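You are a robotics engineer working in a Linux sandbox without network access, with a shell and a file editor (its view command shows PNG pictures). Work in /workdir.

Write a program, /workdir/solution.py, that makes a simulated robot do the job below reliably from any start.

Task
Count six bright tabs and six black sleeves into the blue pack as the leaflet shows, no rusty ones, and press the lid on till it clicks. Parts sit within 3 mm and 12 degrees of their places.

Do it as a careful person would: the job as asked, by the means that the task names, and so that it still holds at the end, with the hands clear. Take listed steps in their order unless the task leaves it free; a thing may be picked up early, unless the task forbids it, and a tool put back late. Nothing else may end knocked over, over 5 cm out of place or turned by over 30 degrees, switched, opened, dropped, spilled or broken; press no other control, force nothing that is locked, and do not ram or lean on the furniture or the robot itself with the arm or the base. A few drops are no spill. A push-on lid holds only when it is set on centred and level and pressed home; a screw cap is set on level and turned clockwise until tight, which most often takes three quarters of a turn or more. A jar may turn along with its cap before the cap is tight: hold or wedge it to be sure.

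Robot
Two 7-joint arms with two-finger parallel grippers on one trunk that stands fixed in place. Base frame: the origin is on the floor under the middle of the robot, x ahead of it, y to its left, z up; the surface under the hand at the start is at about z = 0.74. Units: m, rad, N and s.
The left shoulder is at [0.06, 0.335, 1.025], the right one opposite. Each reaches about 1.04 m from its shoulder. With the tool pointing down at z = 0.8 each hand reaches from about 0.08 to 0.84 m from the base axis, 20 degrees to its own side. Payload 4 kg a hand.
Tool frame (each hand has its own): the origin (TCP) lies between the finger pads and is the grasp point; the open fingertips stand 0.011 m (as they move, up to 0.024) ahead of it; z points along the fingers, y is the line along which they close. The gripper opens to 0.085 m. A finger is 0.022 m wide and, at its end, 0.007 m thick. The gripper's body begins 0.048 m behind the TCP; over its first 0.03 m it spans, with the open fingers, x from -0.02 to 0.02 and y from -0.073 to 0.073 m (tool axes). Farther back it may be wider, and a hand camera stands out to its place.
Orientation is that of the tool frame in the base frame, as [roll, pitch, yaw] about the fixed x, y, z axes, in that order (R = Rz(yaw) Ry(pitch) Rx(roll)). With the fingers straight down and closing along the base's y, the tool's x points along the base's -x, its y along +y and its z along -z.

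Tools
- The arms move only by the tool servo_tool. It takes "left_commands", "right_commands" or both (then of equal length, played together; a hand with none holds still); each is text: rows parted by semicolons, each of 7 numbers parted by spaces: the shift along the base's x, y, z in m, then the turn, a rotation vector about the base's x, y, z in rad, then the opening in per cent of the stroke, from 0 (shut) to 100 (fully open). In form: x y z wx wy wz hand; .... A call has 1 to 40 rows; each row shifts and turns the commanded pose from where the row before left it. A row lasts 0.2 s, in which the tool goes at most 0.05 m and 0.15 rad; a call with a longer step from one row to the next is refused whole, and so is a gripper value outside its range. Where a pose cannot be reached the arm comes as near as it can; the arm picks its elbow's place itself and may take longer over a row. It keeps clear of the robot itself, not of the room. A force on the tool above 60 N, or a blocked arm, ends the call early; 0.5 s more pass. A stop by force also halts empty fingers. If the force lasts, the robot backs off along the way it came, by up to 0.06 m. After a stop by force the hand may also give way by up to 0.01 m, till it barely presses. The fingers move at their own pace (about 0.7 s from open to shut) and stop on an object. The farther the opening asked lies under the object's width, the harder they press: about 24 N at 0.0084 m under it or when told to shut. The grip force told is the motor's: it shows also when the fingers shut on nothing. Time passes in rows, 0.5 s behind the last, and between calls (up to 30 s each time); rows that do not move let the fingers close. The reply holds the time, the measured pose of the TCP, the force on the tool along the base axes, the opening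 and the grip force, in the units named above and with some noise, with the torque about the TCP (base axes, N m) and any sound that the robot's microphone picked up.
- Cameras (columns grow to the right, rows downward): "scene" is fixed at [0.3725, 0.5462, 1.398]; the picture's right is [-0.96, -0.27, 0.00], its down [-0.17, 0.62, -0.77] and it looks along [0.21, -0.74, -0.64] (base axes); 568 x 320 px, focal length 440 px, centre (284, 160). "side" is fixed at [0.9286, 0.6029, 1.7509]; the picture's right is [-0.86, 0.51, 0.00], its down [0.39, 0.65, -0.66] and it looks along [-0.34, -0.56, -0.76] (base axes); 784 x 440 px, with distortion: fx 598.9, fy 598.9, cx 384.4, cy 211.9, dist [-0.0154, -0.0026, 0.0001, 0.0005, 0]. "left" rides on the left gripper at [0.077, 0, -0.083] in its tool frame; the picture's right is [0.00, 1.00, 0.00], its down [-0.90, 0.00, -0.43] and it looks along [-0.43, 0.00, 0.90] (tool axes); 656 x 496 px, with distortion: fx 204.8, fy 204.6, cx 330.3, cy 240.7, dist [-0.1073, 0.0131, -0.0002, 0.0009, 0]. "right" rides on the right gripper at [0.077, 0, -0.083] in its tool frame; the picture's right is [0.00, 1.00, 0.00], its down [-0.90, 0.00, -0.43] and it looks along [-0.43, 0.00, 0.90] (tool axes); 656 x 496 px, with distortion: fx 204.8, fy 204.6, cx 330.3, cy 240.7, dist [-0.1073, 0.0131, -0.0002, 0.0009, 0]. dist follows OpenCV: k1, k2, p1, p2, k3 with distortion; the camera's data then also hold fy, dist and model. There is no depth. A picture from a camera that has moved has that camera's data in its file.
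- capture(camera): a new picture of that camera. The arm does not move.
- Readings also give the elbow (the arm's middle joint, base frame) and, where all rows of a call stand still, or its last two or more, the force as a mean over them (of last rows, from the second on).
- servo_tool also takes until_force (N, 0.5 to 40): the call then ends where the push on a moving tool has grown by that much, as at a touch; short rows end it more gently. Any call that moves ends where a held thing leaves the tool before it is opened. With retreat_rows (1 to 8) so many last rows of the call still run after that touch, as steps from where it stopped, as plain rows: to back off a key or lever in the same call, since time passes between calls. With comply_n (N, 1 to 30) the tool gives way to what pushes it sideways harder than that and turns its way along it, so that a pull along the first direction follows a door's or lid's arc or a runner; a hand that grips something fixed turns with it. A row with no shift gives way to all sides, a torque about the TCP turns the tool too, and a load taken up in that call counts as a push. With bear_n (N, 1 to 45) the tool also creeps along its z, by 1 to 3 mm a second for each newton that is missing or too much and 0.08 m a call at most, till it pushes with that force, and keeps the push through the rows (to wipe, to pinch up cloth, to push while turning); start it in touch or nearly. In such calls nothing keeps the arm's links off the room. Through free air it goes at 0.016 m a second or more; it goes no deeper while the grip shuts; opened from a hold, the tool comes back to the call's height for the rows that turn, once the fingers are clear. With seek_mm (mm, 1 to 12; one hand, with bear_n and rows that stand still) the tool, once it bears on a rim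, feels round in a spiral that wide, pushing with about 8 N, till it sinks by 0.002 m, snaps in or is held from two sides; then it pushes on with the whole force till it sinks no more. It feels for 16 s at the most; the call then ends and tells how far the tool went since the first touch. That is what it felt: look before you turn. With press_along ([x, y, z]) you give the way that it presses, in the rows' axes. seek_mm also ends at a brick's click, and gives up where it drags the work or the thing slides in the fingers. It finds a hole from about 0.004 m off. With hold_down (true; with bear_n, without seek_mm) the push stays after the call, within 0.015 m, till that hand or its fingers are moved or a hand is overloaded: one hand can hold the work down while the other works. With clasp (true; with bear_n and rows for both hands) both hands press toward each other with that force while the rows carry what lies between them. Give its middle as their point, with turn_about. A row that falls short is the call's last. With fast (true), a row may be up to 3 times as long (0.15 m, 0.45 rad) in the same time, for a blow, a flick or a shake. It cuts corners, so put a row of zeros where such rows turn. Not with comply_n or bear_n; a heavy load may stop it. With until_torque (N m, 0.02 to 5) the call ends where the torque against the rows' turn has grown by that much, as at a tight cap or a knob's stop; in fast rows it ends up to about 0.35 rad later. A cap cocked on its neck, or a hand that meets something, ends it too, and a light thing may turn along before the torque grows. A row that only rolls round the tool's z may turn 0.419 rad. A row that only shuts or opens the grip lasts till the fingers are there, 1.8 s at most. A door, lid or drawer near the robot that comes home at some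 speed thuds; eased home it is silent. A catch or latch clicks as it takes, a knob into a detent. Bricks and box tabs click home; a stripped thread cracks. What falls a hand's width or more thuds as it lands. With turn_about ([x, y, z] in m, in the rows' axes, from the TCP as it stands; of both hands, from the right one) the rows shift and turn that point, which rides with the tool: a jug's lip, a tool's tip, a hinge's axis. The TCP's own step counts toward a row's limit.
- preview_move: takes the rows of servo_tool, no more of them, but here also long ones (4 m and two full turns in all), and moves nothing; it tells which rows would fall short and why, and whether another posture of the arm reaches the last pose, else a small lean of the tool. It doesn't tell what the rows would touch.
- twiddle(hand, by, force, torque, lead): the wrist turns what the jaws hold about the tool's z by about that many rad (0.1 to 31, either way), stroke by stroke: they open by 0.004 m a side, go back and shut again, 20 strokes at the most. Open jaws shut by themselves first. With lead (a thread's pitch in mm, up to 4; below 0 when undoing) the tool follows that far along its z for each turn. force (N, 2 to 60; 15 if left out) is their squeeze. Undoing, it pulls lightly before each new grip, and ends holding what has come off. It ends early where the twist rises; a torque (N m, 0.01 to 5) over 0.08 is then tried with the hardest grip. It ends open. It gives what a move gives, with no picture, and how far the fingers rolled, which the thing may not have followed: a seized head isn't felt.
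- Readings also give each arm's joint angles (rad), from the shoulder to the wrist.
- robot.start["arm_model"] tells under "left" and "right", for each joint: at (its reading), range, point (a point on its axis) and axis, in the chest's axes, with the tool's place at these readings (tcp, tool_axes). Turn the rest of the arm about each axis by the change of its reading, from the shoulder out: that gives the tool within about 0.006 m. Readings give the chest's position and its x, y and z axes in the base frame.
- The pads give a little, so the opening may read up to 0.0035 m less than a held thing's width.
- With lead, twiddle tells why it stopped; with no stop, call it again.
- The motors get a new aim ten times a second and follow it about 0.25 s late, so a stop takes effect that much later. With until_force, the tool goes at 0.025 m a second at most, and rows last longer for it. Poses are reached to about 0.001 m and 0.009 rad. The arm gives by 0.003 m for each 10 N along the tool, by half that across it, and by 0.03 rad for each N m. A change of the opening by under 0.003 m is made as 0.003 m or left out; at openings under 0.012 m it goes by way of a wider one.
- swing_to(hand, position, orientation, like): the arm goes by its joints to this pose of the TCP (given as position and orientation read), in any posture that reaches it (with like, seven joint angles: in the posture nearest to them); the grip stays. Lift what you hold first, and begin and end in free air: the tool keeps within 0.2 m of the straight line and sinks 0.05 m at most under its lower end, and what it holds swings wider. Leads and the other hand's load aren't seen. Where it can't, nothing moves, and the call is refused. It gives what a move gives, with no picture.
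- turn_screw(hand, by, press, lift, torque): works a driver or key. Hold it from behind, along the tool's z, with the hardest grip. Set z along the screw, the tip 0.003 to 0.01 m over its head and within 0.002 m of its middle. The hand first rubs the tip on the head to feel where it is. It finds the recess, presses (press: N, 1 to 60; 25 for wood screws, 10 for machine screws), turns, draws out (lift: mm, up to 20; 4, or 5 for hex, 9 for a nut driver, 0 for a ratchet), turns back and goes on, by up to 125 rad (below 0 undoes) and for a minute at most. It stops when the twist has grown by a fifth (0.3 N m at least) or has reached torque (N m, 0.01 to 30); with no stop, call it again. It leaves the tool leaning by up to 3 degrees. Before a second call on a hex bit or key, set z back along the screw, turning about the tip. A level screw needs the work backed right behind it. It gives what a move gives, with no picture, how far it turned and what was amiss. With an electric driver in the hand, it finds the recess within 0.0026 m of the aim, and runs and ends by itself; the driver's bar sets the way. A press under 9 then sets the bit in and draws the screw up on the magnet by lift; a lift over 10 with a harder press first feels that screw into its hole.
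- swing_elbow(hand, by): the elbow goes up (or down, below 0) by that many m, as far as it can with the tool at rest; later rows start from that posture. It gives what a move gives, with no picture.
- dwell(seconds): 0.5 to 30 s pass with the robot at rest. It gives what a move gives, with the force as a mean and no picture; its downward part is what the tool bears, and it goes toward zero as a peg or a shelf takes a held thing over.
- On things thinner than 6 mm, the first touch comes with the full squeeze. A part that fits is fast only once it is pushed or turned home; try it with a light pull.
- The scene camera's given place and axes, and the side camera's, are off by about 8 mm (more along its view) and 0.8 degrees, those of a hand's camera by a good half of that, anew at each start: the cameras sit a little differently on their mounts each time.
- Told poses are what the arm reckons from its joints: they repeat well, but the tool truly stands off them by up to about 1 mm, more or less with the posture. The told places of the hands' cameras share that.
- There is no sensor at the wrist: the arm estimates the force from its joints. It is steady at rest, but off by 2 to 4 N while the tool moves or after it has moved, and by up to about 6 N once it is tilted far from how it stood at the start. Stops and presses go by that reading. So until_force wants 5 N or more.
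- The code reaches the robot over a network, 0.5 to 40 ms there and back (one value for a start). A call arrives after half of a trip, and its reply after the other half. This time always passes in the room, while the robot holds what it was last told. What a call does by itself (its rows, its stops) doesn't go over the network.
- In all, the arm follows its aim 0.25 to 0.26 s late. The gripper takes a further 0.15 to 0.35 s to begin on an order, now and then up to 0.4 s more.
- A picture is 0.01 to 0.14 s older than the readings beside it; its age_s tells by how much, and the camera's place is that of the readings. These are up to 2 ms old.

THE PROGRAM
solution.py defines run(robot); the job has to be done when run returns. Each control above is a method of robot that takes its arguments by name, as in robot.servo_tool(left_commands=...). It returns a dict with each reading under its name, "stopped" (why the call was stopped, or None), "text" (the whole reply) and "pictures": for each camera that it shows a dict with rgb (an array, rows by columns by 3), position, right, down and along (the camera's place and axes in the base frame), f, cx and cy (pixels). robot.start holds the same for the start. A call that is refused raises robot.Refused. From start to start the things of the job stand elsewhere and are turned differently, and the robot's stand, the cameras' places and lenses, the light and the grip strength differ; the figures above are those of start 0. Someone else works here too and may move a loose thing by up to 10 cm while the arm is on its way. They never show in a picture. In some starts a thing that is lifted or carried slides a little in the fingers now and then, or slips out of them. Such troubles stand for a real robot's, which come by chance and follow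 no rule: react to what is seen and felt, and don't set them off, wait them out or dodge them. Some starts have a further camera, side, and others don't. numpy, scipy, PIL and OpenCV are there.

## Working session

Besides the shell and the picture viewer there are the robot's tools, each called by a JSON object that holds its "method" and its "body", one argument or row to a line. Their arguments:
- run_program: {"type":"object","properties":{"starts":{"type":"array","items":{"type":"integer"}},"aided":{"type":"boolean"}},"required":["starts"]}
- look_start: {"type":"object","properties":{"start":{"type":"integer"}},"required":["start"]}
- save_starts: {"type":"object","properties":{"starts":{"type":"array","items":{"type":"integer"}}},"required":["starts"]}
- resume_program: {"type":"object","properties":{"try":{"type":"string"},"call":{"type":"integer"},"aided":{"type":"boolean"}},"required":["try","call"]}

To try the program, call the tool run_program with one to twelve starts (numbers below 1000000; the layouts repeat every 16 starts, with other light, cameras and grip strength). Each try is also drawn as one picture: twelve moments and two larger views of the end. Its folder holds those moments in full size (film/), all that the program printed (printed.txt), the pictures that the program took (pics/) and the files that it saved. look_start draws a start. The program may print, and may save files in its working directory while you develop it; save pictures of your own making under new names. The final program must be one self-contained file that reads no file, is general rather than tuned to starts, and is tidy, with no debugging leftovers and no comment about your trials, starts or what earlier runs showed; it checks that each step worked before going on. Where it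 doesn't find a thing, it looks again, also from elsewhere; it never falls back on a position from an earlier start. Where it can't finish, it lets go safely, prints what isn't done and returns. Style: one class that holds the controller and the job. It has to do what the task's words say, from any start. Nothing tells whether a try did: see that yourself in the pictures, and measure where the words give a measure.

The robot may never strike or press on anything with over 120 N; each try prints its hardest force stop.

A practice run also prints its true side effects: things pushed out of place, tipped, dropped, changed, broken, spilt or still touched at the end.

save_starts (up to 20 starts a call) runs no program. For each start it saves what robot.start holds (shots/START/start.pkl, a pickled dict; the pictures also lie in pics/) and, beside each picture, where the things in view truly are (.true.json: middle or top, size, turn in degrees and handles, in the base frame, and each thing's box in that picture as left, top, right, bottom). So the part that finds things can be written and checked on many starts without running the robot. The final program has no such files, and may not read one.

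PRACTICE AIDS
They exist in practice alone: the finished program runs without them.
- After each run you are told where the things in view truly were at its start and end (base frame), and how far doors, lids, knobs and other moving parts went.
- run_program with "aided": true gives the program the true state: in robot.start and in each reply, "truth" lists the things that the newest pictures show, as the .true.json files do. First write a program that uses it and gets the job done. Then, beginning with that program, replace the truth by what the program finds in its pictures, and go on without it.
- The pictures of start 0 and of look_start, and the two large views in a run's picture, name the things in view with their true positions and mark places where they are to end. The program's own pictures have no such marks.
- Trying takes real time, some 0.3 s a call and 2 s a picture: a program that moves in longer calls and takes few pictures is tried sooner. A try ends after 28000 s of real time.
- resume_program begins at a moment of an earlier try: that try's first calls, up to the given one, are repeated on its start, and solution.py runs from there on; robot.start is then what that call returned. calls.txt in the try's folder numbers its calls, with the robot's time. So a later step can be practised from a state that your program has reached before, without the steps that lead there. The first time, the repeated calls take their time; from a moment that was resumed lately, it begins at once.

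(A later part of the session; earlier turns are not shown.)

```bash
cd /workdir && wc -l src/* && cat src/3_job.py
```

```text
  662 src/1_vision.py
  156 src/2_reach.py
  691 src/3_job.py
 1509 total


# Stops for pictures over a hand's half of the board: distance from the middle, v, z and the wrist's twist.
SURVEY = [(0.0, -0.03, 0.9, 0.15), (0.0, 0.1, 0.9, 0.15), (0.2, 0.1, 0.9, 0.3), (0.2, -0.03, 0.9, 0.3),
          (0.21, -0.045, 0.82, 0.15), (0.135, -0.045, 0.82, 0.15), (0.035, -0.045, 0.82, 0.15)]
BACKWARD_LOOK = [(0.09, -0.03, 0.82, 3.6)]
WIDER_SURVEY = [(0.3, 0.1, 0.88, 1.0), (0.3, -0.05, 0.9, 4.6), (0.25, -0.2, 0.92, 2.4), (0.05, -0.15, 0.92, 3.0),
                (0.08, 0.08, 0.88, 1.8)]

# Offsets along and across the pack at which a part that catches is tried.
FEELING = np.array([(0, 0), (1, 0), (-1, 0), (0, 1), (0, -1), (2, 0), (-2, 0), (0, 2), (0, -2), (1, 1), (-1, -1),
                    (1, -1), (-1, 1), (3, 0), (-3, 0), (4, 0), (-4, 0)]) * 0.0015
MOST_STEPS, MOST_SETBACKS = 70, 16


class Packer:
    """The controller of both arms, and the job. A step that doesn't work out raises RuntimeError."""

    def __init__(self, robot):
        self.robot, self.state = robot, robot.start
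        self.gap = dict.fromkeys(SIDE, OPEN)
        self.working = None    # the hand that is out over the table
        self.carrying = None   # the plan for the thing that it holds
        self.failed = []       # tool poses that didn't work out
        self.misses = []       # poses of things that the fingers didn't get
        self.sounds, self.random = "", np.random.default_rng(0)
        self.correction, self.camera = {}, {}
        self.board = self.pack = self.lid = self.fallen_tab = self.last_tab = self.first_stock = None
        self.tabs, self.sleeves = [], []
        self.slots, self.pockets = [False] * len(COLUMNS), [False] * len(COLUMNS)
        self.closed = False

    # Moving and sensing

    def tool(self, hand):
        return frame(self.state[hand + "_position"],
                     Rotation.from_euler("xyz", self.state[hand + "_orientation"]).as_rotvec())

    def fail(self, pose, trouble):
        """Gives up a step, noting the tool's pose so that another is preferred next time."""
        self.failed.append(pose)
        raise RuntimeError(trouble)

    def missed(self, thing):
        return sum(distance(thing.pose, miss) < 0.006 for miss in self.misses)

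    def play(self, hand, rows, **limits):
        """Plays rows of shifts and turns; tells why they were stopped, if they were."""
        for first in range(0, len(rows), 40):
            text = ";".join(" ".join(f"{value:.6f}" for value in (*row, 100 * self.gap[hand] / OPEN))
                            for row in rows[first:first + 40])
            self.state = self.robot.servo_tool(**{hand + "_commands": text}, **limits)
            self.sounds += str(self.state.get("heard", ""))
            if self.state["stopped"]:
                break
        return self.state["stopped"]

    def move(self, hand, *targets, step=0.035):
        """Goes through some poses, and makes sure of arriving at the last."""
        for _ in range(3):
            stopped = self.play(hand, rows_along(route(hand, [self.tool(hand), *targets], step)))
            if stopped and self.carrying and not self.holds(hand):
                raise RuntimeError("a part slipped from the fingers")
            if stopped:
                self.fail(targets[-1], f"the {hand} arm was stopped on its way")
            miss = inverse(targets[-1]) @ self.tool(hand)
            if np.linalg.norm(miss[:3, 3]) < 0.003 and np.linalg.norm(turn_of(miss)) < 0.025:
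                return
            targets = targets[-1:]
        self.fail(targets[-1], f"the {hand} arm fell short")

    def travel(self, hand, target):
        """Goes up, across above everything on the table, and down to a pose; the other arm makes room first."""
        if self.working not in (None, hand):
            self.park(self.working)
        self.working = hand
        level = max([DECK_Z + 0.018] + [top_of(thing) for thing in self.loose_things()]) + 0.05
        above = [raised(pose, max(level - pose[2, 3], 0)) for pose in (self.tool(hand), target)]
        boxes, fixed = hand_boxes(self.gap[hand]), fixtures(self.board)
        room = [clearance(pose, boxes, fixed) for pose in route(hand, above, 0.035)]
        if min(room) < min(room[0], room[-1], 0):
            above[1:1] = [placed(pose, np.array([0.55, SIDE[hand] * 0.15, 0.9])) for pose in above]
        self.move(hand, *above, target)

    def park(self, hand):
        """Brings an arm to rest in front of its shoulder, with its elbow up."""
        rest = flat(0.40, SIDE[hand] * 0.27, 1.0, SIDE[hand] * np.pi / 2) @ DOWN
        if self.working == hand:
            self.travel(hand, rest)
            self.working = None
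        if np.abs(np.subtract(self.state[hand + "_joint angles"], ELBOW_UP)).max() > 0.5:
            self.state = self.robot.swing_to(hand=hand, position=rest[:3, 3].tolist(), like=ELBOW_UP,
                                             orientation=Rotation.from_matrix(rest[:3, :3]).as_euler("xyz").tolist())

    def line_up(self, hand, target):
        """Moves to a pose, then trims the fingertips' place by the arm's smallest steps."""
        self.move(hand, target, step=0.01)
        for _ in range(3):
            miss = np.round(apply(target, (0, 0, 0.035)) - apply(self.tool(hand), (0, 0, 0.035)), 3)[:2]
            if not miss.any():
                break
            self.play(hand, [np.r_[miss, np.zeros(4)], STILL])

    def lower(self, hand, target, beyond=0.0, step=0.0015):
        """Goes straight down to a pose's height, or beyond, till it touches; gives the height that is left."""
        depth = self.tool(hand)[2, 3] - target[2, 3] + beyond
        count = max(int(np.ceil(depth / step)), 1)
        self.play(hand, [(0, 0, -depth / count, 0, 0, 0)] * count + [STILL], until_force=6)
        return self.tool(hand)[2, 3] - target[2, 3]

    def lift(self, hand, height):
        self.move(hand, raised(self.tool(hand), height), step=0.006)

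    def grip(self, hand, gap):
        self.gap[hand] = gap
        self.play(hand, [STILL] * 3)

    def holds(self, hand):
        return self.state[hand + "_grasp_force"] > 3 and self.state[hand + "_finger_gap"] > 0.0004

    def look(self, hand):
        view = make_view(self.robot.capture(camera=hand)["pictures"][hand])
        view.mount = inverse(self.tool(hand)) @ view.told
        view.gap = self.state[hand + "_finger_gap"]
        return self.corrected(hand, view) if hand in self.correction else view

    def corrected(self, hand, view):
        view.pose = view.told @ self.correction[hand]
        hide_fingers(view, view.mount @ self.correction[hand], view.gap)
        return view

    def look_from(self, hand, pose, gap):
        self.gap[hand] = gap
        self.travel(hand, pose)
        return self.look(hand)

    def tour(self, hand, stops):
        side = SIDE[hand]
        poses = [self.board @ flat(-side * u, v, z, np.pi / 2 + side * twist) @ DOWN for u, v, z, twist in stops]
        return [self.look_from(hand, within_reach(hand, pose), OPEN) for pose in poses]

    def look_round(self, pose, stops):
        """Views of a place by the nearer hand, from stops given by height and the wrist's twist."""
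        hand = "left" if pose[1, 3] > 0 else "right"
        u, v, _ = np.minimum(apply(inverse(self.board), pose[:3, 3]), (0.33, 0.1, 1))
        return self.tour(hand, [(-SIDE[hand] * u, v, *stop) for stop in stops])

    def look_down_on(self, thing, preferred):
        """A close view from right above a thing, with the preferred hand if it can; None if neither can."""
        effort, options = self.judge(None, OPEN), []
        for hand, yaw, lean, z in product(SIDE, ALL_ROUND, (-0.2, -0.33), (0.797, 0.812)):
            pose = aimed((0, 0, z), yaw, lean, gap=OPEN)
            pose[:2, 3] += (thing.pose[:3, 3] - apply(pose, self.camera[hand]))[:2]
            options.append((effort(hand, pose) + 2 * (hand != preferred) + 100 * z, hand, pose))
        cost, hand, pose = min(options, key=lambda option: option[0])
        return self.look_from(hand, pose, OPEN) if cost < np.inf else None

    # Finding things

    def find_board(self):
        """Finds the board roughly in the first pictures, else from above with each hand."""
        spots = [spot_board(make_view(picture)) for picture in self.robot.start["pictures"].values()]
        score, self.board = max(spots, key=lambda spot: spot[0])
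        for hand in ("right", "left"):
            self.park(hand)
        for hand, x in product(SIDE, (0.45, 0.6)):
            if score < 0.6:
                above = flat(x, SIDE[hand] * 0.15, 1.0, SIDE[hand] * 0.3) @ DOWN
                spots.append(spot_board(self.look_from(hand, above, OPEN)))
                score, self.board = max(spots, key=lambda spot: spot[0])
        score, self.board = spot_board(self.tour("left", SURVEY[:1])[0])
        if score < 0.4:
            raise RuntimeError("the work board wasn't found")

    def calibrate_camera(self, hand):
        """Finds how a hand's camera sits and where exactly the board is; gives the views taken for that."""
        views = []
        for stops in (SURVEY + BACKWARD_LOOK, WIDER_SURVEY):
            views += self.tour(hand, stops)
            mount = frame(np.mean([view.mount[:3, 3] for view in views], axis=0),
                          np.mean([turn_of(view.mount) for view in views], axis=0))
            result = calibrate(views, mount, views[0].gap)
            if result:
                self.correction[hand], self.board = result
                self.camera[hand] = (mount @ self.correction[hand])[:3, 3]
                self.pack = self.board @ flat(0, PACK_V)
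                return [self.corrected(hand, view) for view in views]
        raise RuntimeError(f"the {hand} camera doesn't make out the work board")

    def take_stock(self):
        """Looks over the whole work place, and again from elsewhere while something is missing."""
        if not self.correction:
            self.find_board()
        hands, views = sorted(SIDE, key=lambda hand: hand != self.working), []
        for hand in hands:
            views += self.tour(hand, SURVEY) if hand in self.correction else self.calibrate_camera(hand)
        views = registered(views, self.board)
        self.count(views)
        self.lid, sleeves = None, self.sleeves
        for hand in (*reversed(hands), None):
            self.look_for_lid(views)
            found = [self.lid, self.list_sleeves(views, sleeves), self.list_tabs(views)]
            if all(found) or not hand:
                break
            views += registered(self.tour(hand, WIDER_SURVEY), self.board)
        if not self.first_stock:
            self.first_stock = SimpleNamespace(views=views, things=deepcopy(self.loose_things()))

    def count(self, views):
        """Strikes from the tally the packed parts that some views show to be missing."""
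        if not self.filled():
            for column in range(len(COLUMNS)):
                self.slots[column] &= shows_tab(views, self.seat(column, SLOT_V, TAB_HALF)) is not False
                self.pockets[column] &= shows_sleeve(views, self.seat(column, POCKET_V, SLEEVE_HALF)) is not False

    def list_tabs(self, views):
        """Finds the tabs that aren't packed, doubting those that the fingers missed; tells whether there are enough.

        A lost tab that doesn't show is sought where the last one was picked up.
        """
        self.tabs, self.fallen_tab = [tab for tab in find_tabs(views, self.board) if self.missed(tab) < 2], None
        missing = self.slots.count(False) - sum(not tab.rusty for tab in self.tabs)
        if missing > 0 and self.last_tab:
            fallen = find_fallen_tabs(views, self.first_stock, self.board, self.loose_things())
            fallen.append(SimpleNamespace(pose=self.last_tab.pose, half=TAB_HALF, share=0.25))
            self.fallen_tab = max(fallen, key=lambda tab: tab.share / (1 + self.missed(tab) ** 2))
            return self.fallen_tab.share > 0.3
        return missing <= 0

    def list_sleeves(self, views, earlier):
        """Finds the sleeves that aren't packed; tells whether there are enough."""
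        self.sleeves = []
        for sleeve in find_sleeves([without_things(view, self.packed_things()) for view in views], self.board):
            column = self.column_of(sleeve.pose)
            if upright(sleeve) and distance(sleeve.pose, self.seat(column, POCKET_V, SLEEVE_HALF)) < 0.003:
                self.pockets[column] = True
                continue
            self.sleeves.append(sleeve)
            sleeve.awkward = not upright(sleeve)
            same = [other for other in earlier if not upright(other) and distance(other.pose, sleeve.pose) < 0.11]
            if same and not upright(sleeve):
                sleeve.pose = facing(sleeve.pose, same[0].pose[:3, 2])
        return len(self.sleeves) >= self.pockets.count(False)

    def look_for_lid(self, views):
        """Looks closely at the places where the lid may be, till it is found; adds to the views."""
        for guess in guess_lid(views, self.board) + [self.lid_seat()]:
            if not self.lid:
                close = self.look_round(guess, [(0.86, 0.4), (0.84, 1.6)])
                self.lid = find_lid(close, guess, self.board)
                views += registered(close, self.board)

    def find_pack(self, view):
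        """Corrects the pack's pose, which has some play in its nest, from a close view."""
        seen = sight(without_things(view, self.packed_things()), self.pack, PACK_EDGES)
        if seen is None:
            self.fail(self.tool(self.working), "the pack isn't seen in its nest")
        self.pack = raised(seen, -seen[2, 3])

    def refit(self, sleeve, view):
        """Corrects a sleeve's place from a close view; gives the sleeve as that view alone shows it."""
        if upright(sleeve):
            seen = fit_standing([view], self.board, sleeve.pose[:3, 3])
        else:
            seen = fit_lying([view], sleeve.pose)
        if seen.share < 0.5 or distance(seen.pose, sleeve.pose) > 0.009:
            self.fail(self.tool(self.working), "a sleeve isn't where it was")
        position = np.r_[seen.pose[:2, 3], sleeve.pose[2, 3]]
        sleeve.pose = placed(sleeve.pose if upright(sleeve) else seen.pose, position)
        return seen

    # Planning

    def filled(self):
        return all(self.slots + self.pockets)

    def seat(self, column, v, half):
        return self.pack @ flat(COLUMNS[column], v, PACK_SEAT_Z + half[2])

    def lid_seat(self):
        return self.pack @ flat(0, 0, LID_SEAT_Z + LID_HALF[2])

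    def lid_is_on(self):
        return distance(self.lid.pose, self.lid_seat()) < 0.005

    def column_of(self, pose):
        return np.argmin(np.abs(np.subtract(COLUMNS, (inverse(self.pack) @ pose)[0, 3])))

    def next_seat(self, thing, row, v):
        """The empty place of a row for a thing, both ways round: on the thing's side, from the middle outward."""
< truncated lines 296-390 >
...0] < np.inf), key=lambda pair: pair[0])

    def plan_slide(self, tab):
        """A way to slide a flat tab to an edge, by a point where it is turned; None if no sampled one is free.

        The fingers turn farther than the tab has to, since it slips under them.
        """
        holds, gap = SLIDING_HOLDS
        effort, things = self.judge(tab, gap), fixtures(self.board) + self.loose_things(but=tab)

        def free(hand, hold, pose):
            lying = pose @ inverse(hold)
            return (floor_height(apply(inverse(self.board) @ lying, 0.002 * CORNERS)).min() > lying[2, 3] - 0.001
                    and clearance(lying, own_box(tab), things) > -0.0015 and effort(hand, pose) < np.inf)

        starts = [(hand, hold) for hand in SIDE for hold in holds if effort(hand, tab.pose @ hold) < np.inf]
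        ends, random, ways = self.handy_overhangs(tab), self.random, []
        for _ in range(4000 if starts and ends else 0):
            hand, hold = starts[random.integers(len(starts))]
            cost, goal = ends[int(len(ends) * random.random() ** 3)]
            turning = tab.pose[:3, 3] + self.board[:3, :2] @ random.normal(0, (0.03, 0.1)) * random.random() ** 2
            swung = flat(0, 0, 0, np.clip(1.4 * yaw_of(goal @ inverse(tab.pose)), -3, 3)) @ tab.pose
            stops = turning, apply(goal, (0, 0, -0.004)), goal[:3, 3]
            corners = [pose @ hold for pose in (tab.pose, placed(tab.pose, turning), *(placed(swung, p) for p in stops))]
            short_way = abs(split(hand, corners[-1])[6] - split(hand, corners[0])[6]) < np.pi
            if len(ways) < 60 and short_way and all(free(hand, hold, corner) for corner in corners[1:]):
                poses = route(hand, corners, 0.004)
                if all(free(hand, hold, pose) for pose in poses[2:]):
                    off_middle = np.hypot(*hold[::2, 3])
                    cost += max(effort(hand, pose) for pose in poses) + 0.05 * len(poses) + 300 * off_middle
                    ways.append(SimpleNamespace(thing=tab, hand=hand, gap=gap, poses=poses, goal=goal, cost=cost))
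        return self.easiest(ways)

    # Handling

    def hover(self, way, height):
        """Brings the open hand above a thing, in the planned hold, and looks."""
        return self.look_from(way.hand, raised(way.thing.pose @ way.hold, height), way.gap)

    def approach(self, hand, target, gap):
        """Lines the hand up just above a pose, with its fingers at an opening."""
        self.gap[hand] = gap
        if hand != self.working or np.abs(target - self.tool(hand)).max() > 0.05:
            self.travel(hand, raised(target, 0.03))
        if abs(self.state[hand + "_finger_gap"] - gap) > 0.002:
            self.grip(hand, gap)
        self.line_up(hand, raised(target, 0.02))

    def pick(self, way):
        hand, target = way.hand, way.thing.pose @ way.hold
        self.approach(hand, target, way.gap)
        blocked = self.lower(hand, target, step=0.003) > 0.002
        if not blocked:
            self.carrying = way
            self.grip(hand, max(2 * way.thing.half[1] - 0.008, 0))
        if blocked or not self.holds(hand):
            self.misses.append(way.thing.pose)
            self.fail(target, "the fingers met something on their way down" if blocked else "the fingers found nothing")

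    def pick_sleeve(self, way):
        before = raised(way.thing.pose @ way.hold @ frame((0, 0, -0.025)), 0.015)
        self.refit(way.thing, self.look_from(way.hand, before, way.gap + 0.015))
        self.pick(way)

    def pick_lid(self, way):
        if not self.lid_is_on():
            seen = find_lid([self.hover(way, height) for height in (0.07, 0.035)], self.lid.pose, self.board)
            if not seen or distance(seen.pose, self.lid.pose) > 0.008:
                self.fail(self.tool(way.hand), "the lid isn't where it was")
            self.lid.pose = seen.pose
        self.pick(way)

    def release(self):
        way, self.carrying = self.carrying, None
        self.grip(way.hand, max(way.gap, 0.014))
        self.lift(way.hand, 0.035)

    def set_down(self, way):
        """Carries the held thing to a free spot; the longer it is, the more its height there may be off."""
        target, play = way.goal @ way.hold, 0.08 * way.thing.half.max()
        self.lift(way.hand, 0.02)
        self.travel(way.hand, raised(target, 0.025))
        if self.lower(way.hand, target, beyond=play, step=0.002) > 0.005 + play:
            self.fail(target, "something is in the way at the free spot")
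        self.release()
        way.thing.pose, way.thing.awkward, way.thing.level = way.goal, way.goal[2, 2] < 0.5, True

    def insert(self, way, depth, beyond):
        """Carries the held thing to the pack and lowers it into its place, feeling for that if it catches."""
        hand, place = way.hand, inverse(self.pack) @ way.goal
        self.lift(hand, 0.02)
        self.travel(hand, raised(way.goal @ way.hold, depth + 0.02))
        if way.thing is not self.lid and self.tool(hand)[2, 2] < -0.7:
            self.find_pack(self.look(hand))
        for offset in FEELING:
            target = self.pack @ flat(*offset) @ place @ way.hold
            self.line_up(hand, raised(target, depth + 0.008))
            if not self.holds(hand):
                raise RuntimeError("a part slipped from the fingers")
            if self.lower(hand, target, beyond) < depth - 0.0033:
                self.release()
                return
            self.lift(hand, 0.008)
        self.fail(target, "a part doesn't go into its place")

    def pack_part(self, way, row):
        """Puts the held tab or sleeve into the pack, and looks whether it stands there."""
        self.insert(way, DECK_Z - PACK_SEAT_Z, beyond=0.003)
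        column = self.column_of(way.goal)
        shows, v = (shows_tab, SLOT_V) if row is self.slots else (shows_sleeve, POCKET_V)
        view, = self.tour(way.hand, [(-SIDE[way.hand] * COLUMNS[column], PACK_V + v - 0.018, 0.82, 0.15)])
        self.find_pack(view)
        row[column] = bool(shows([view], self.seat(column, v, way.thing.half)))
        if not row[column]:
            raise RuntimeError("a part isn't seen in its place")
        self.count([view])

    def move_aside(self, things):
        """Takes the first of some sleeves or lids that can be reached to a free spot; tells whether one could."""
        way = next(filter(None, map(self.plan_aside, things)), None)
        if way:
            if way.thing is self.lid:
                self.pick_lid(way)
            else:
                self.pick_sleeve(way)
            self.set_down(way)
        return bool(way)

    def make_room(self, things, trouble):
        """Moves the nearest sleeve or the lid away from some things that the hands can't get at."""
        def room(other):
            return clearance(other.pose, own_box(other), things)

        others = [other for other in (*self.sleeves, self.lid) if other and all(other is not t for t in things)]
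        if not self.move_aside(sorted((other for other in others if room(other) < 0.07), key=room)):
            raise RuntimeError(trouble)

    def slide(self, way):
        """Drags a flat tab along under the fingertips, as far as they go without catching."""
        hand, start = way.hand, way.poses[0]
        self.approach(hand, start, way.gap)
        if self.lower(hand, start, beyond=0.0015) > 0.003:
            self.fail(start, "the fingers met something on their way down")
        self.play(hand, rows_along(way.poses), until_force=8)
        way.thing.pose = placed(way.goal, way.goal[:3, 3] + (self.tool(hand) - way.poses[-1])[:3, 3])
        self.lift(hand, 0.035)

    def let_go(self):
        """Puts back what the working hand holds, lifts it clear and brings it to rest."""
        way = self.carrying
        if way and self.holds(way.hand):
            origin = way.thing.pose @ way.hold
            if distance(origin, self.tool(way.hand)) > 0.005:
                self.travel(way.hand, raised(origin, 0.03))
                self.line_up(way.hand, raised(origin, 0.02))
                self.lower(way.hand, origin)
        if way:
            self.release()
        if self.working:
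            self.park(self.working)

    # The job

    def pack_tab(self):
        bright = [tab for tab in self.tabs if not tab.rusty]
        way = self.easiest(self.plan(tab, TAB_GRASPS, self.next_seat(tab, self.slots, SLOT_V)) for tab in bright)
        if not way:
            self.make_room([self.fallen_tab] if self.fallen_tab else bright, "no bright tab was found within reach")
            return
        tab = way.thing
        board = sight(self.hover(way, 0.025), self.board, RACK_EDGES)
        if board is None:
            self.fail(self.tool(way.hand), "the rack isn't where it was")
        tab.pose = board @ inverse(self.board) @ tab.pose
        self.pick(way)
        self.tabs, self.last_tab = [other for other in self.tabs if other is not tab], tab
        self.pack_part(way, self.slots)

    def rescue_tab(self):
        """Takes a fallen tab one step on: to lie flat, to overhang an edge, into the pack; tells whether it could."""
        tab, column = self.fallen_tab, self.column_of(self.fallen_tab.pose)
        seat = self.seat(column, SLOT_V, TAB_HALF)
        views = registered(self.look_round(tab.pose, [(0.82, twist) for twist in (0.15, 1.2, 2.3, 3.4)]), self.board)
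        if seen := find_flat_tab(views, self.board, tab.pose[:3, 3]):
            tab.pose, tab.share = seen.pose, 0
            if way := self.plan(tab, OVERHANG_GRASPS, self.next_seat(tab, self.slots, SLOT_V)):
                self.pick(way)
                self.fallen_tab, self.last_tab = None, tab
                self.pack_part(way, self.slots)
            elif way := self.plan_slide(tab):
                self.slide(way)
        elif not tab.share:
            raise RuntimeError("the fallen tab isn't where it was")
        elif not self.slots[column] and distance(tab.pose, seat) < 0.015 and shows_tab(views, seat):
            self.fallen_tab, self.slots[column] = None, True
            return True
        elif way := self.plan_tipping(tab):
            self.pick(way)
            self.set_down(way)
            self.take_stock()
        return bool(way)

    def pack_sleeve(self):
        """Packs a standing sleeve whose oval is plain from above; else fetches an awkward one to a free spot."""
        def way_in(sleeve):
            return self.plan(sleeve, SLEEVE_GRASPS, self.next_seat(sleeve, self.pockets, POCKET_V))

        sleeves = self.sleeves[:self.pockets.count(False)]
        way = self.easiest(way_in(sleeve) for sleeve in sleeves if not sleeve.awkward)
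        if not way:
            if not self.move_aside(sorted(sleeves, key=upright, reverse=True)):
                self.make_room(sleeves, "no sleeve was found within reach")
            return
        sleeve = way.thing
        view = self.look_down_on(sleeve, way.hand)
        seen = view and self.refit(sleeve, view)
        if seen:
            sleeve.pose = seen.pose
        way = seen and seen.share > 0.88 and way_in(sleeve)
        if not way:
            sleeve.awkward = True
            return
        self.pick_sleeve(way)
        if self.state[way.hand + "_finger_gap"] > 2 * SLEEVE_HALF[1] + 0.00095:
            raise RuntimeError("a sleeve isn't held across its narrow side")
        self.sleeves = [other for other in self.sleeves if other is not sleeve]
        self.pack_part(way, self.pockets)

    def put_lid_on(self):
        """Sets the lid on and presses it home; takes it to a free spot first if it is awkward to get at."""
        if not self.lid:
            raise RuntimeError("the lid wasn't found")
        if self.lid_is_on():
            self.lid.pose, self.lid.level = self.lid_seat(), True
        way = self.lid.level and self.plan(self.lid, LID_GRASPS, turned([self.lid_seat()], 2))
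        if way:
            place = inverse(self.pack) @ way.goal
            if not self.lid_is_on():
                self.find_pack(self.look_from(way.hand, raised(way.goal @ way.hold, 0.03), way.gap))
            way.goal = self.pack @ place
            self.pick_lid(way)
            self.sounds = ""
            self.insert(way, DECK_Z - LID_SEAT_Z, beyond=-0.003)
            self.lid.pose = self.lid_seat()
            self.press_lid(way.hand)
        elif not self.move_aside([self.lid]):
            self.make_room([self.lid], "the lid is out of reach")

    def press_lid(self, hand):
        """Presses on the lid's middle with shut fingers till it clicks; if it doesn't, eases it off the nest's rim."""
        self.grip(hand, 0)
        top = within_reach(hand, self.lid_seat() @ aimed(UP * LID_HALF[2], np.pi / 2 * (1 + SIDE[hand])))
        for nudge in (0, -0.001, 0.001):
            self.move(hand, raised(top, 0.012))
            if self.lower(hand, top, beyond=0.004) > 0.005:
                raise RuntimeError("the lid sits too high to be pressed")
            if nudge:
                self.play(hand, [np.r_[nudge * self.pack[:3, 1], 0, 0, 0]] * 3, bear_n=5, press_along=[0, 0, -1])
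            for force in (15, 30, 45):
                self.play(hand, [STILL] * 10, bear_n=force, press_along=[0, 0, -1])
                self.closed = "snap" in self.sounds or "click" in self.sounds
                if self.closed:
                    break
            self.lift(hand, 0.03)
            if self.closed:
                return
        raise RuntimeError("the lid didn't click")

    def step(self):
        if self.fallen_tab and self.rescue_tab():
            return
        if not all(self.slots):
            self.pack_tab()
        elif not all(self.pockets):
            self.pack_sleeve()
        else:
            self.put_lid_on()

    def attempt(self, *actions):
        """Does some actions in turn; tells whether they all worked out."""
        try:
            for action in actions:
                action()
        except (RuntimeError, self.robot.Refused) as trouble:
            print(f"Setback: {trouble}.")
            return False
        return True

    def work(self):
        """Packs step by step; after a setback it lets go and takes stock again."""
        worked, setbacks = False, 0
        for _ in range(MOST_STEPS):
            worked = self.attempt(self.step) if worked else self.attempt(self.let_go, self.take_stock)
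            setbacks += not worked
            if self.closed or setbacks > MOST_SETBACKS:
                break
        if not any(self.attempt(self.let_go) for _ in range(3)):
            print("Not done: the hands aren't clear.")
        if self.closed:
            print("Done: six tabs and six sleeves are packed, and the lid clicked.")
        else:
            print(f"Not done: {self.slots.count(False)} tabs and {self.pockets.count(False)} sleeves are missing "
                  "from the pack, and the lid isn't pressed on.")


def run(robot):
    Packer(robot).work()
```

```bash
cd /workdir && cat src/2_reach.py
```

```text
def aimed(tips, yaw, lean=0.0, roll=0.0, gap=0.01):
    """The tool's pose with its fingertips at a point; at yaw 0 the camera is on the side of -x.

    The fingers lean toward the camera's side by lean, and about the tool's x by roll.
    """
    attitude = frame(turn=(0, lean, 0)) @ frame(turn=(roll, 0, 0))
    return flat(*tips, yaw) @ attitude @ DOWN @ frame((0, 0, -tip_depth(gap)))


def wrist_from_shoulder(hand, pose):
    return apply(pose, (0, 0, -HAND_LENGTH)) - SHOULDER * (1, SIDE[hand], 1)


def split(hand, pose):
    """A tool pose as position, tilt from straight down, and yaw counted the way that the wrist can turn."""
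    tilt = unit(np.cross(-UP, pose[:3, 2])) * np.arccos(np.clip(-pose[2, 2], -1, 1))
    wrist = wrist_from_shoulder(hand, pose)
    middle = np.arctan2(wrist[1], wrist[0]) + SIDE[hand] * MID_TWIST
    return np.r_[pose[:3, 3], tilt, middle + wrap(yaw_of(frame(turn=-tilt) @ pose @ DOWN) - middle)]


def route(hand, corners, step):
    """Poses from the first of some corners through the others, no more than a row apart."""
    poses = [corners[0]]
    for start, end in zip(corners, corners[1:]):
        first, last = split(hand, start), split(hand, end)
        way = last - first
        count = np.ceil(max(np.linalg.norm(way[:3]) / step, (np.linalg.norm(way[3:6]) + abs(way[6])) / 0.14))
        for p in np.linspace(first, last, int(count) + 1)[1:]:
            poses.append(frame(p[:3], p[3:6]) @ flat(0, 0, 0, p[6]) @ DOWN)
    return poses


def rows_along(poses):
    """The shifts and turns that lead from each pose to the next, and a last row to come to rest."""
    return [np.r_[(b - a)[:3, 3], turn_of(b @ inverse(a))] for a, b in zip(poses, poses[1:])] + [STILL]


def strain(hand, pose):
    """How awkward a tool pose is for an arm with its elbow up; infinite where it is out of reach."""
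    wrist = wrist_from_shoulder(hand, pose)
    reach = np.linalg.norm(wrist)
    if not 0.3 < reach < 0.72 or wrist[0] < max(0.12, -0.5 * SIDE[hand] * wrist[1]):
        return np.inf
    elbow_axis = unit(np.cross(UP, wrist))
    dip = np.arccos((FOREARM ** 2 + reach ** 2 - UPPER_ARM ** 2) / (2 * FOREARM * reach))
    forearm = apply(frame(turn=elbow_axis * dip), wrist / reach)
    wrist_axis, bend = unit(np.cross(forearm, pose[:3, 2])), np.arccos(forearm @ pose[:3, 2])
    if wrist_axis @ elbow_axis < -0.1:
        wrist_axis, bend = -wrist_axis, -bend
    twist = wrap(SIDE[hand] * np.arctan2(-wrist_axis @ pose[:3, 0], wrist_axis @ pose[:3, 1]) - MID_TWIST)
    if not -1.3 < bend < 1.85 or abs(twist) > 2.7:
        return np.inf
    wrist_strain = ((bend - 1.1) / 0.75) ** 4 if bend > 0.35 else 4 - 2 * wrist_axis @ elbow_axis
    return (reach / 0.72) ** 12 + (twist / 2.5) ** 4 + wrist_strain + 1 - wrist_axis @ elbow_axis


def within_reach(hand, pose):
    """The pose with the fingers leaning away from the shoulder as far as it takes to reach it."""
    outward = unit(np.cross(-UP, wrist_from_shoulder(hand, pose)))
    poses = [frame(pose[:3, 3], outward * lean) @ frame(turn=turn_of(pose)) for lean in np.arange(0, 0.8, 0.03)]
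    return next((p for p in poses if np.linalg.norm(wrist_from_shoulder(hand, p)) < 0.712), poses[-1])


def hand_boxes(gap):
    """The middles and half sizes of boxes round the fingers, the gripper and its camera, in the tool's frame."""
    tip = tip_depth(gap)
    boxes = [((0, 0, -0.068), (0.02, 0.073, 0.02)), ((0, 0, -0.21), (0.048, 0.048, 0.13)),
             ((0.07, 0, -0.1), (0.033, 0.025, 0.026))]
    for s in (-1, 1):
        boxes += [((0, s * (gap / 2 + 0.004), tip - 0.019), (0.011, 0.004, 0.019)),
                  ((0, s * (gap / 2 + 0.011), tip - 0.025), (0.011, 0.004, 0.015)),
                  ((0, s * (gap / 2 + 0.018), tip - 0.055), (0.018, 0.018, 0.017))]
    return np.moveaxis(np.array(boxes), 1, 0)


def own_box(thing):
    return np.zeros((1, 3)), thing.half[None]


def top_of(thing):
    return thing.pose[2, 3] + np.abs(thing.pose[2, :3]) @ thing.half


def clearance(pose, boxes, things):
    """The narrowest gap between some boxes that ride with a pose and any of the things."""
    if not things:
        return np.inf
    middles, halves = boxes
    local, sizes = inverse(pose) @ np.array([t.pose for t in things]), np.array([t.half for t in things])
    axes, apart = local[:, :3, :3], local[:, :3, 3] - middles[:, None]
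    along_own = np.abs(apart) - halves[:, None] - np.einsum("mij,mj->mi", np.abs(axes), sizes)
    along_theirs = np.abs(np.einsum("nmi,mij->nmj", apart, axes)) - np.einsum("ni,mij->nmj", halves, np.abs(axes))
    return np.maximum(along_own.max(axis=-1), (along_theirs - sizes).max(axis=-1)).min()


def fixtures(board):
    """Boxes for the table, the wall, the leaning leaflet, and the board with its racks and the pack."""
    blocks = TOPS + [((0, 0), (1, 1), TABLE_Z), ((WALL_U + 0.1, 0), (0.12, 1), 2)]
    leaflet = board @ frame((0, LEAFLET_V, TABLE_Z), (-0.58, 0, 0)) @ frame((0, 0.02, 0.16))
    return [SimpleNamespace(pose=leaflet, half=(0.25, 0.02, 0.17))] + [
        SimpleNamespace(pose=board @ flat(*middle), half=(*half, top)) for middle, half, top in blocks]


def grasps(heights, leans, yaws=(0, np.pi), shifts=(0,), rolls=(0,), gap=0.01):
    """Tool poses about an upright thing's middle, with the lowest corner of the pads at the given heights."""
    return [flat(0, 0, 0, yaw) @ aimed((shift, 0, height + PAD_HALF * abs(np.sin(lean))), 0, lean, roll, gap)
            for height, lean, yaw, shift, roll in product(heights, leans, yaws, shifts, rolls)]


def low_grasps(yaws, leans, shifts, rolls=(0,), depth=0.003):
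    """Tool poses in a lying thing's frame, with the lowest corner of the pads at a depth under its middle."""
    return [inverse(LYING) @ flat(0, 0, 0, yaw) @ aimed((shift, 0, 0.017 * abs(roll) - depth), 0, lean, roll)
            @ frame((np.sign(lean) * PAD_HALF, 0, 0))
            for yaw, lean, shift, roll in product(yaws, leans, shifts, rolls)
            if lean == 0 or shift * np.sign(lean) > -0.008]


def bite(hold):
    """The share of a tab that lies between the pads in a hold."""
    points = apply(inverse(hold), TAB_FACE)
    return np.mean((np.abs(points[:, 0]) < PAD_HALF) & (points[:, 2] < tip_depth(0.01) - 0.001))


def turned(poses, count):
    """Each pose at so many headings."""
    return [placed(flat(0, 0, 0, 2 * np.pi * i / count) @ pose, pose[:3, 3]) for pose in poses for i in range(count)]


def overhangs(board, tab):
    """Poses round the top on which a tab lies, in which its window's end stands out over the edge."""
    place = apply(inverse(board), tab.pose[:3, 3])
    return [board @ flat(*point, np.arctan2(*(outside - point)[1::-1])) @ flat(-0.0035, 0, TAB_HALF[1]) @ LYING
            for centre, half, z in TOPS if within(place, centre, half) and z == floor_height(place)
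            for point, _, outside in rectangle(centre, z, half, [round(side / 0.002) for side in half])]


# Ways to take hold of things: the tool's poses in the thing's frame, and the opening with which it comes.
ALL_ROUND = np.arange(24) * np.pi / 12
TAB_GRASPS = grasps([0.001, 0.006], np.arange(-5, 6) * 0.1), 0.008
OVERHANG_GRASPS = (low_grasps([0], [1.0], (0.0095, 0.011), depth=0.005)
                   + low_grasps([np.pi], [-0.57], (-0.0162, -0.0177), depth=0.007)), 0.016
SLIDING_HOLDS = [frame((across, 0, along)) @ hold for across in (0, -0.005, 0.005) for along in (0, -0.008, 0.008)
                 for hold in low_grasps(ALL_ROUND[::6], [0], [0], depth=-0.001)], 0.005
SLEEVE_GRASPS = (grasps([0.0025, 0.0045], [0], shifts=(0, -0.005, 0.005))
                 + grasps([0.002], [-0.2, -0.1, 0.1, 0.2])), 0.015
STANDING_GRASPS = (grasps([-0.005, 0.0, 0.004], [0], ALL_ROUND, (0, -0.006, 0.006))
                   + grasps([-0.007, -0.001, 0.003], np.arange(-5, 0) * 0.15, ALL_ROUND)), 0.018
RAISING_GRASPS = low_grasps([0], (0.95, 1.05), [0.0055]), 0.018
LYING_GRASPS = low_grasps((0, np.pi), np.arange(-5, 3) * 0.15, np.arange(-2, 3) * 0.005, (0, -0.1, 0.1)), 0.018
WIDE_GRASPS = low_grasps(ALL_ROUND, np.arange(-3, 1) * 0.2, np.arange(-2, 3) * 0.005), 0.032
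LID_GRASPS = grasps([-0.004], np.arange(-2, 3) * 0.1, gap=2 * LID_HALF[1]), 0.072
ANY_LID_GRASPS = grasps([-0.002, 0.004], np.arange(-4, 5) * 0.12, shifts=(0, -0.025, 0.025),
                        rolls=np.arange(-3, 4) * 0.08, gap=2 * LID_HALF[1]), 0.072
```

```bash
cd /workdir && sed -n 292,395p src/3_job.py
```

```text
        empty = sorted(np.flatnonzero(np.logical_not(row)), key=lambda i: (COLUMNS[i] * side < 0, abs(COLUMNS[i])))
        seats = [self.seat(column, v, thing.half) for column in empty]
        free = [seat for seat in seats if clearance(seat, own_box(thing), self.loose_things(but=thing)) > 0]
        return turned(free[:1], 2)

    def packed_things(self):
        return [SimpleNamespace(pose=self.seat(column, v, half), half=half)
                for row, v, half in ((self.slots, SLOT_V, TAB_HALF), (self.pockets, POCKET_V, SLEEVE_HALF))
                for column in np.flatnonzero(row)]

    def loose_things(self, but=None):
        things = *self.packed_things(), *self.tabs, *self.sleeves, self.lid, self.fallen_tab
        return [thing for thing in things if thing and thing is not but]

    def free_spots(self, thing, z, rows=(-0.15, -0.195)):
        """Poses at a height, in front of the board unless rows of v are given, where a thing has room."""
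        spots = [self.board @ flat(u, v, z) for u in np.arange(-4, 5) * 0.05 for v in rows]
        return [spot for spot in spots if clearance(spot, own_box(thing), self.loose_things(but=thing)) > 0.03
                and all(strain(hand, spot @ aimed((0, 0, 0), -np.pi / 2)) < np.inf for hand in SIDE)]

    def judge(self, thing, gap):
        """A function that rates a hand's pose at work on a thing: infinite if out of reach or in collision."""
        boxes, fixed, loose = hand_boxes(gap), fixtures(self.board), self.loose_things(but=thing)

        def effort(hand, pose):
            awkward = strain(hand, pose)
            if awkward == np.inf or clearance(pose, boxes, fixed) < 0.0005:
                return np.inf
            room = clearance(pose, boxes, loose)
            lean = np.linalg.norm(pose[:2, 2]) + 2 * abs(pose[2, 1])
            failures = sum(distance(pose, other) < 0.05 and np.abs(pose - other).max() < 0.14 for other in self.failed)
            if room < 0.0015 or failures > 2:
                return np.inf
            return awkward + 3 * lean + 5 * np.exp(-room / 0.003) + failures ** 2

        return effort

    def plan(self, thing, ways_to_hold, goals):
        """The easiest hand and hold for taking a thing to one of some goals; None if there is no way."""
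        holds, gap = ways_to_hold
        effort, best = self.judge(thing, gap), None
        picks = [(effort(hand, thing.pose @ hold) + 0.2 * (hand != self.working)
                  + np.linalg.norm(apply(hold, (0, 0, tip_depth(gap)))) / thing.half.max(), hand, hold)
                 for hand in SIDE for hold in holds]
        for first, hand, hold in sorted(picks, key=lambda pick: pick[0]):
            if first >= (best.first + 0.5 if best else np.inf):
                break
            for goal in goals:
                turn = abs(split(hand, goal @ hold)[6] - split(hand, thing.pose @ hold)[6])
                cost = first + effort(hand, goal @ hold) + 0.15 * turn
                if cost < (best.cost if best else np.inf):
                    best = SimpleNamespace(thing=thing, hand=hand, hold=hold, gap=gap, goal=goal,
                                           first=first, cost=cost)
        return best

    def easiest(self, ways):
        return min(filter(None, ways), key=lambda way: way.cost + 2 * (way.hand != self.working), default=None)

    def plan_aside(self, thing):
        """A way to take the lid or a sleeve to a free spot, a lying sleeve so that it stands or can be stood up."""
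        if thing is self.lid:
            spots = self.free_spots(thing, TABLE_Z + LID_HALF[2], (-0.175, -0.22))
            return self.plan(thing, ANY_LID_GRASPS, turned(spots, 2))
        standing = turned(self.free_spots(thing, TABLE_Z + SLEEVE_HALF[2]), 12)
        way = self.plan(thing, STANDING_GRASPS if upright(thing) else RAISING_GRASPS, standing)
        if way or upright(thing):
            return way
        holds, gap = RAISING_GRASPS
        effort = self.judge(thing, gap)
        lying = sorted((spot @ LYING for spot in turned(self.free_spots(thing, TABLE_Z + SLEEVE_HALF[1]), 12)),
                       key=lambda spot: min(effort(hand, spot @ hold) for hand in SIDE for hold in holds))[:12]
        return self.plan(thing, LYING_GRASPS, lying) or self.plan(thing, WIDE_GRASPS, lying)

    def plan_tipping(self, tab):
        """A way to pinch a tab that stands on edge or leans, and to tip it over near the board's front edge."""
        closing = tab.pose[:3, 1 if abs(tab.pose[2, 1]) < 0.75 else 0]
        level = inverse(tab.pose) @ flat(*tab.pose[:3, 3], np.arctan2(-closing[0], closing[1]))
        holds = [level @ hold for hold in grasps(np.arange(-4, 6) * 0.0015, [0], shifts=np.arange(-3, 4) * 0.004)]
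        spots = self.free_spots(tab, BOARD_Z + top_of(tab) - tab.pose[2, 3] + 0.007, [-0.085])
        tipped = [spot @ flat(0, 0, 0, np.pi / 2) @ frame(turn=(roll, 0, 0)) @ inverse(level)
                  for spot in turned(spots, 2) for roll in (-0.35, 0.35)]
        ways = (self.plan(tab, ([hold for hold in holds if bite(hold) > share], 0.018), tipped)
                for share in (0.55, 0.3, 0.1))
        return next(filter(None, ways), None)

    def handy_overhangs(self, tab):
        """The poses over an edge from which a flat tab could be packed, with their costs, the easiest first."""
        holds, gap = OVERHANG_GRASPS
        effort, seats = self.judge(tab, gap), self.next_seat(tab, self.slots, SLOT_V)
        packing = [(hand, hold, min((effort(hand, seat @ hold) for seat in seats), default=np.inf))
                   for hand in SIDE for hold in holds[::2]]
        rated = [(min(effort(hand, goal @ hold) + cost for hand, hold, cost in packing) + 30 * distance(goal, tab.pose)
                  + abs(yaw_of(goal @ inverse(tab.pose))), goal) for goal in overhangs(self.board, tab)]
        return sorted((pair for pair in rated if pair[0] < np.inf), key=lambda pair: pair[0])

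    def plan_slide(self, tab):
        """A way to slide a flat tab to an edge, by a point where it is turned; None if no sampled one is free.

        The fingers turn farther than the tab has to, since it slips under them.
        """
        holds, gap = SLIDING_HOLDS
        effort, things = self.judge(tab, gap), fixtures(self.board) + self.loose_things(but=tab)

        def free(hand, hold, pose):
```

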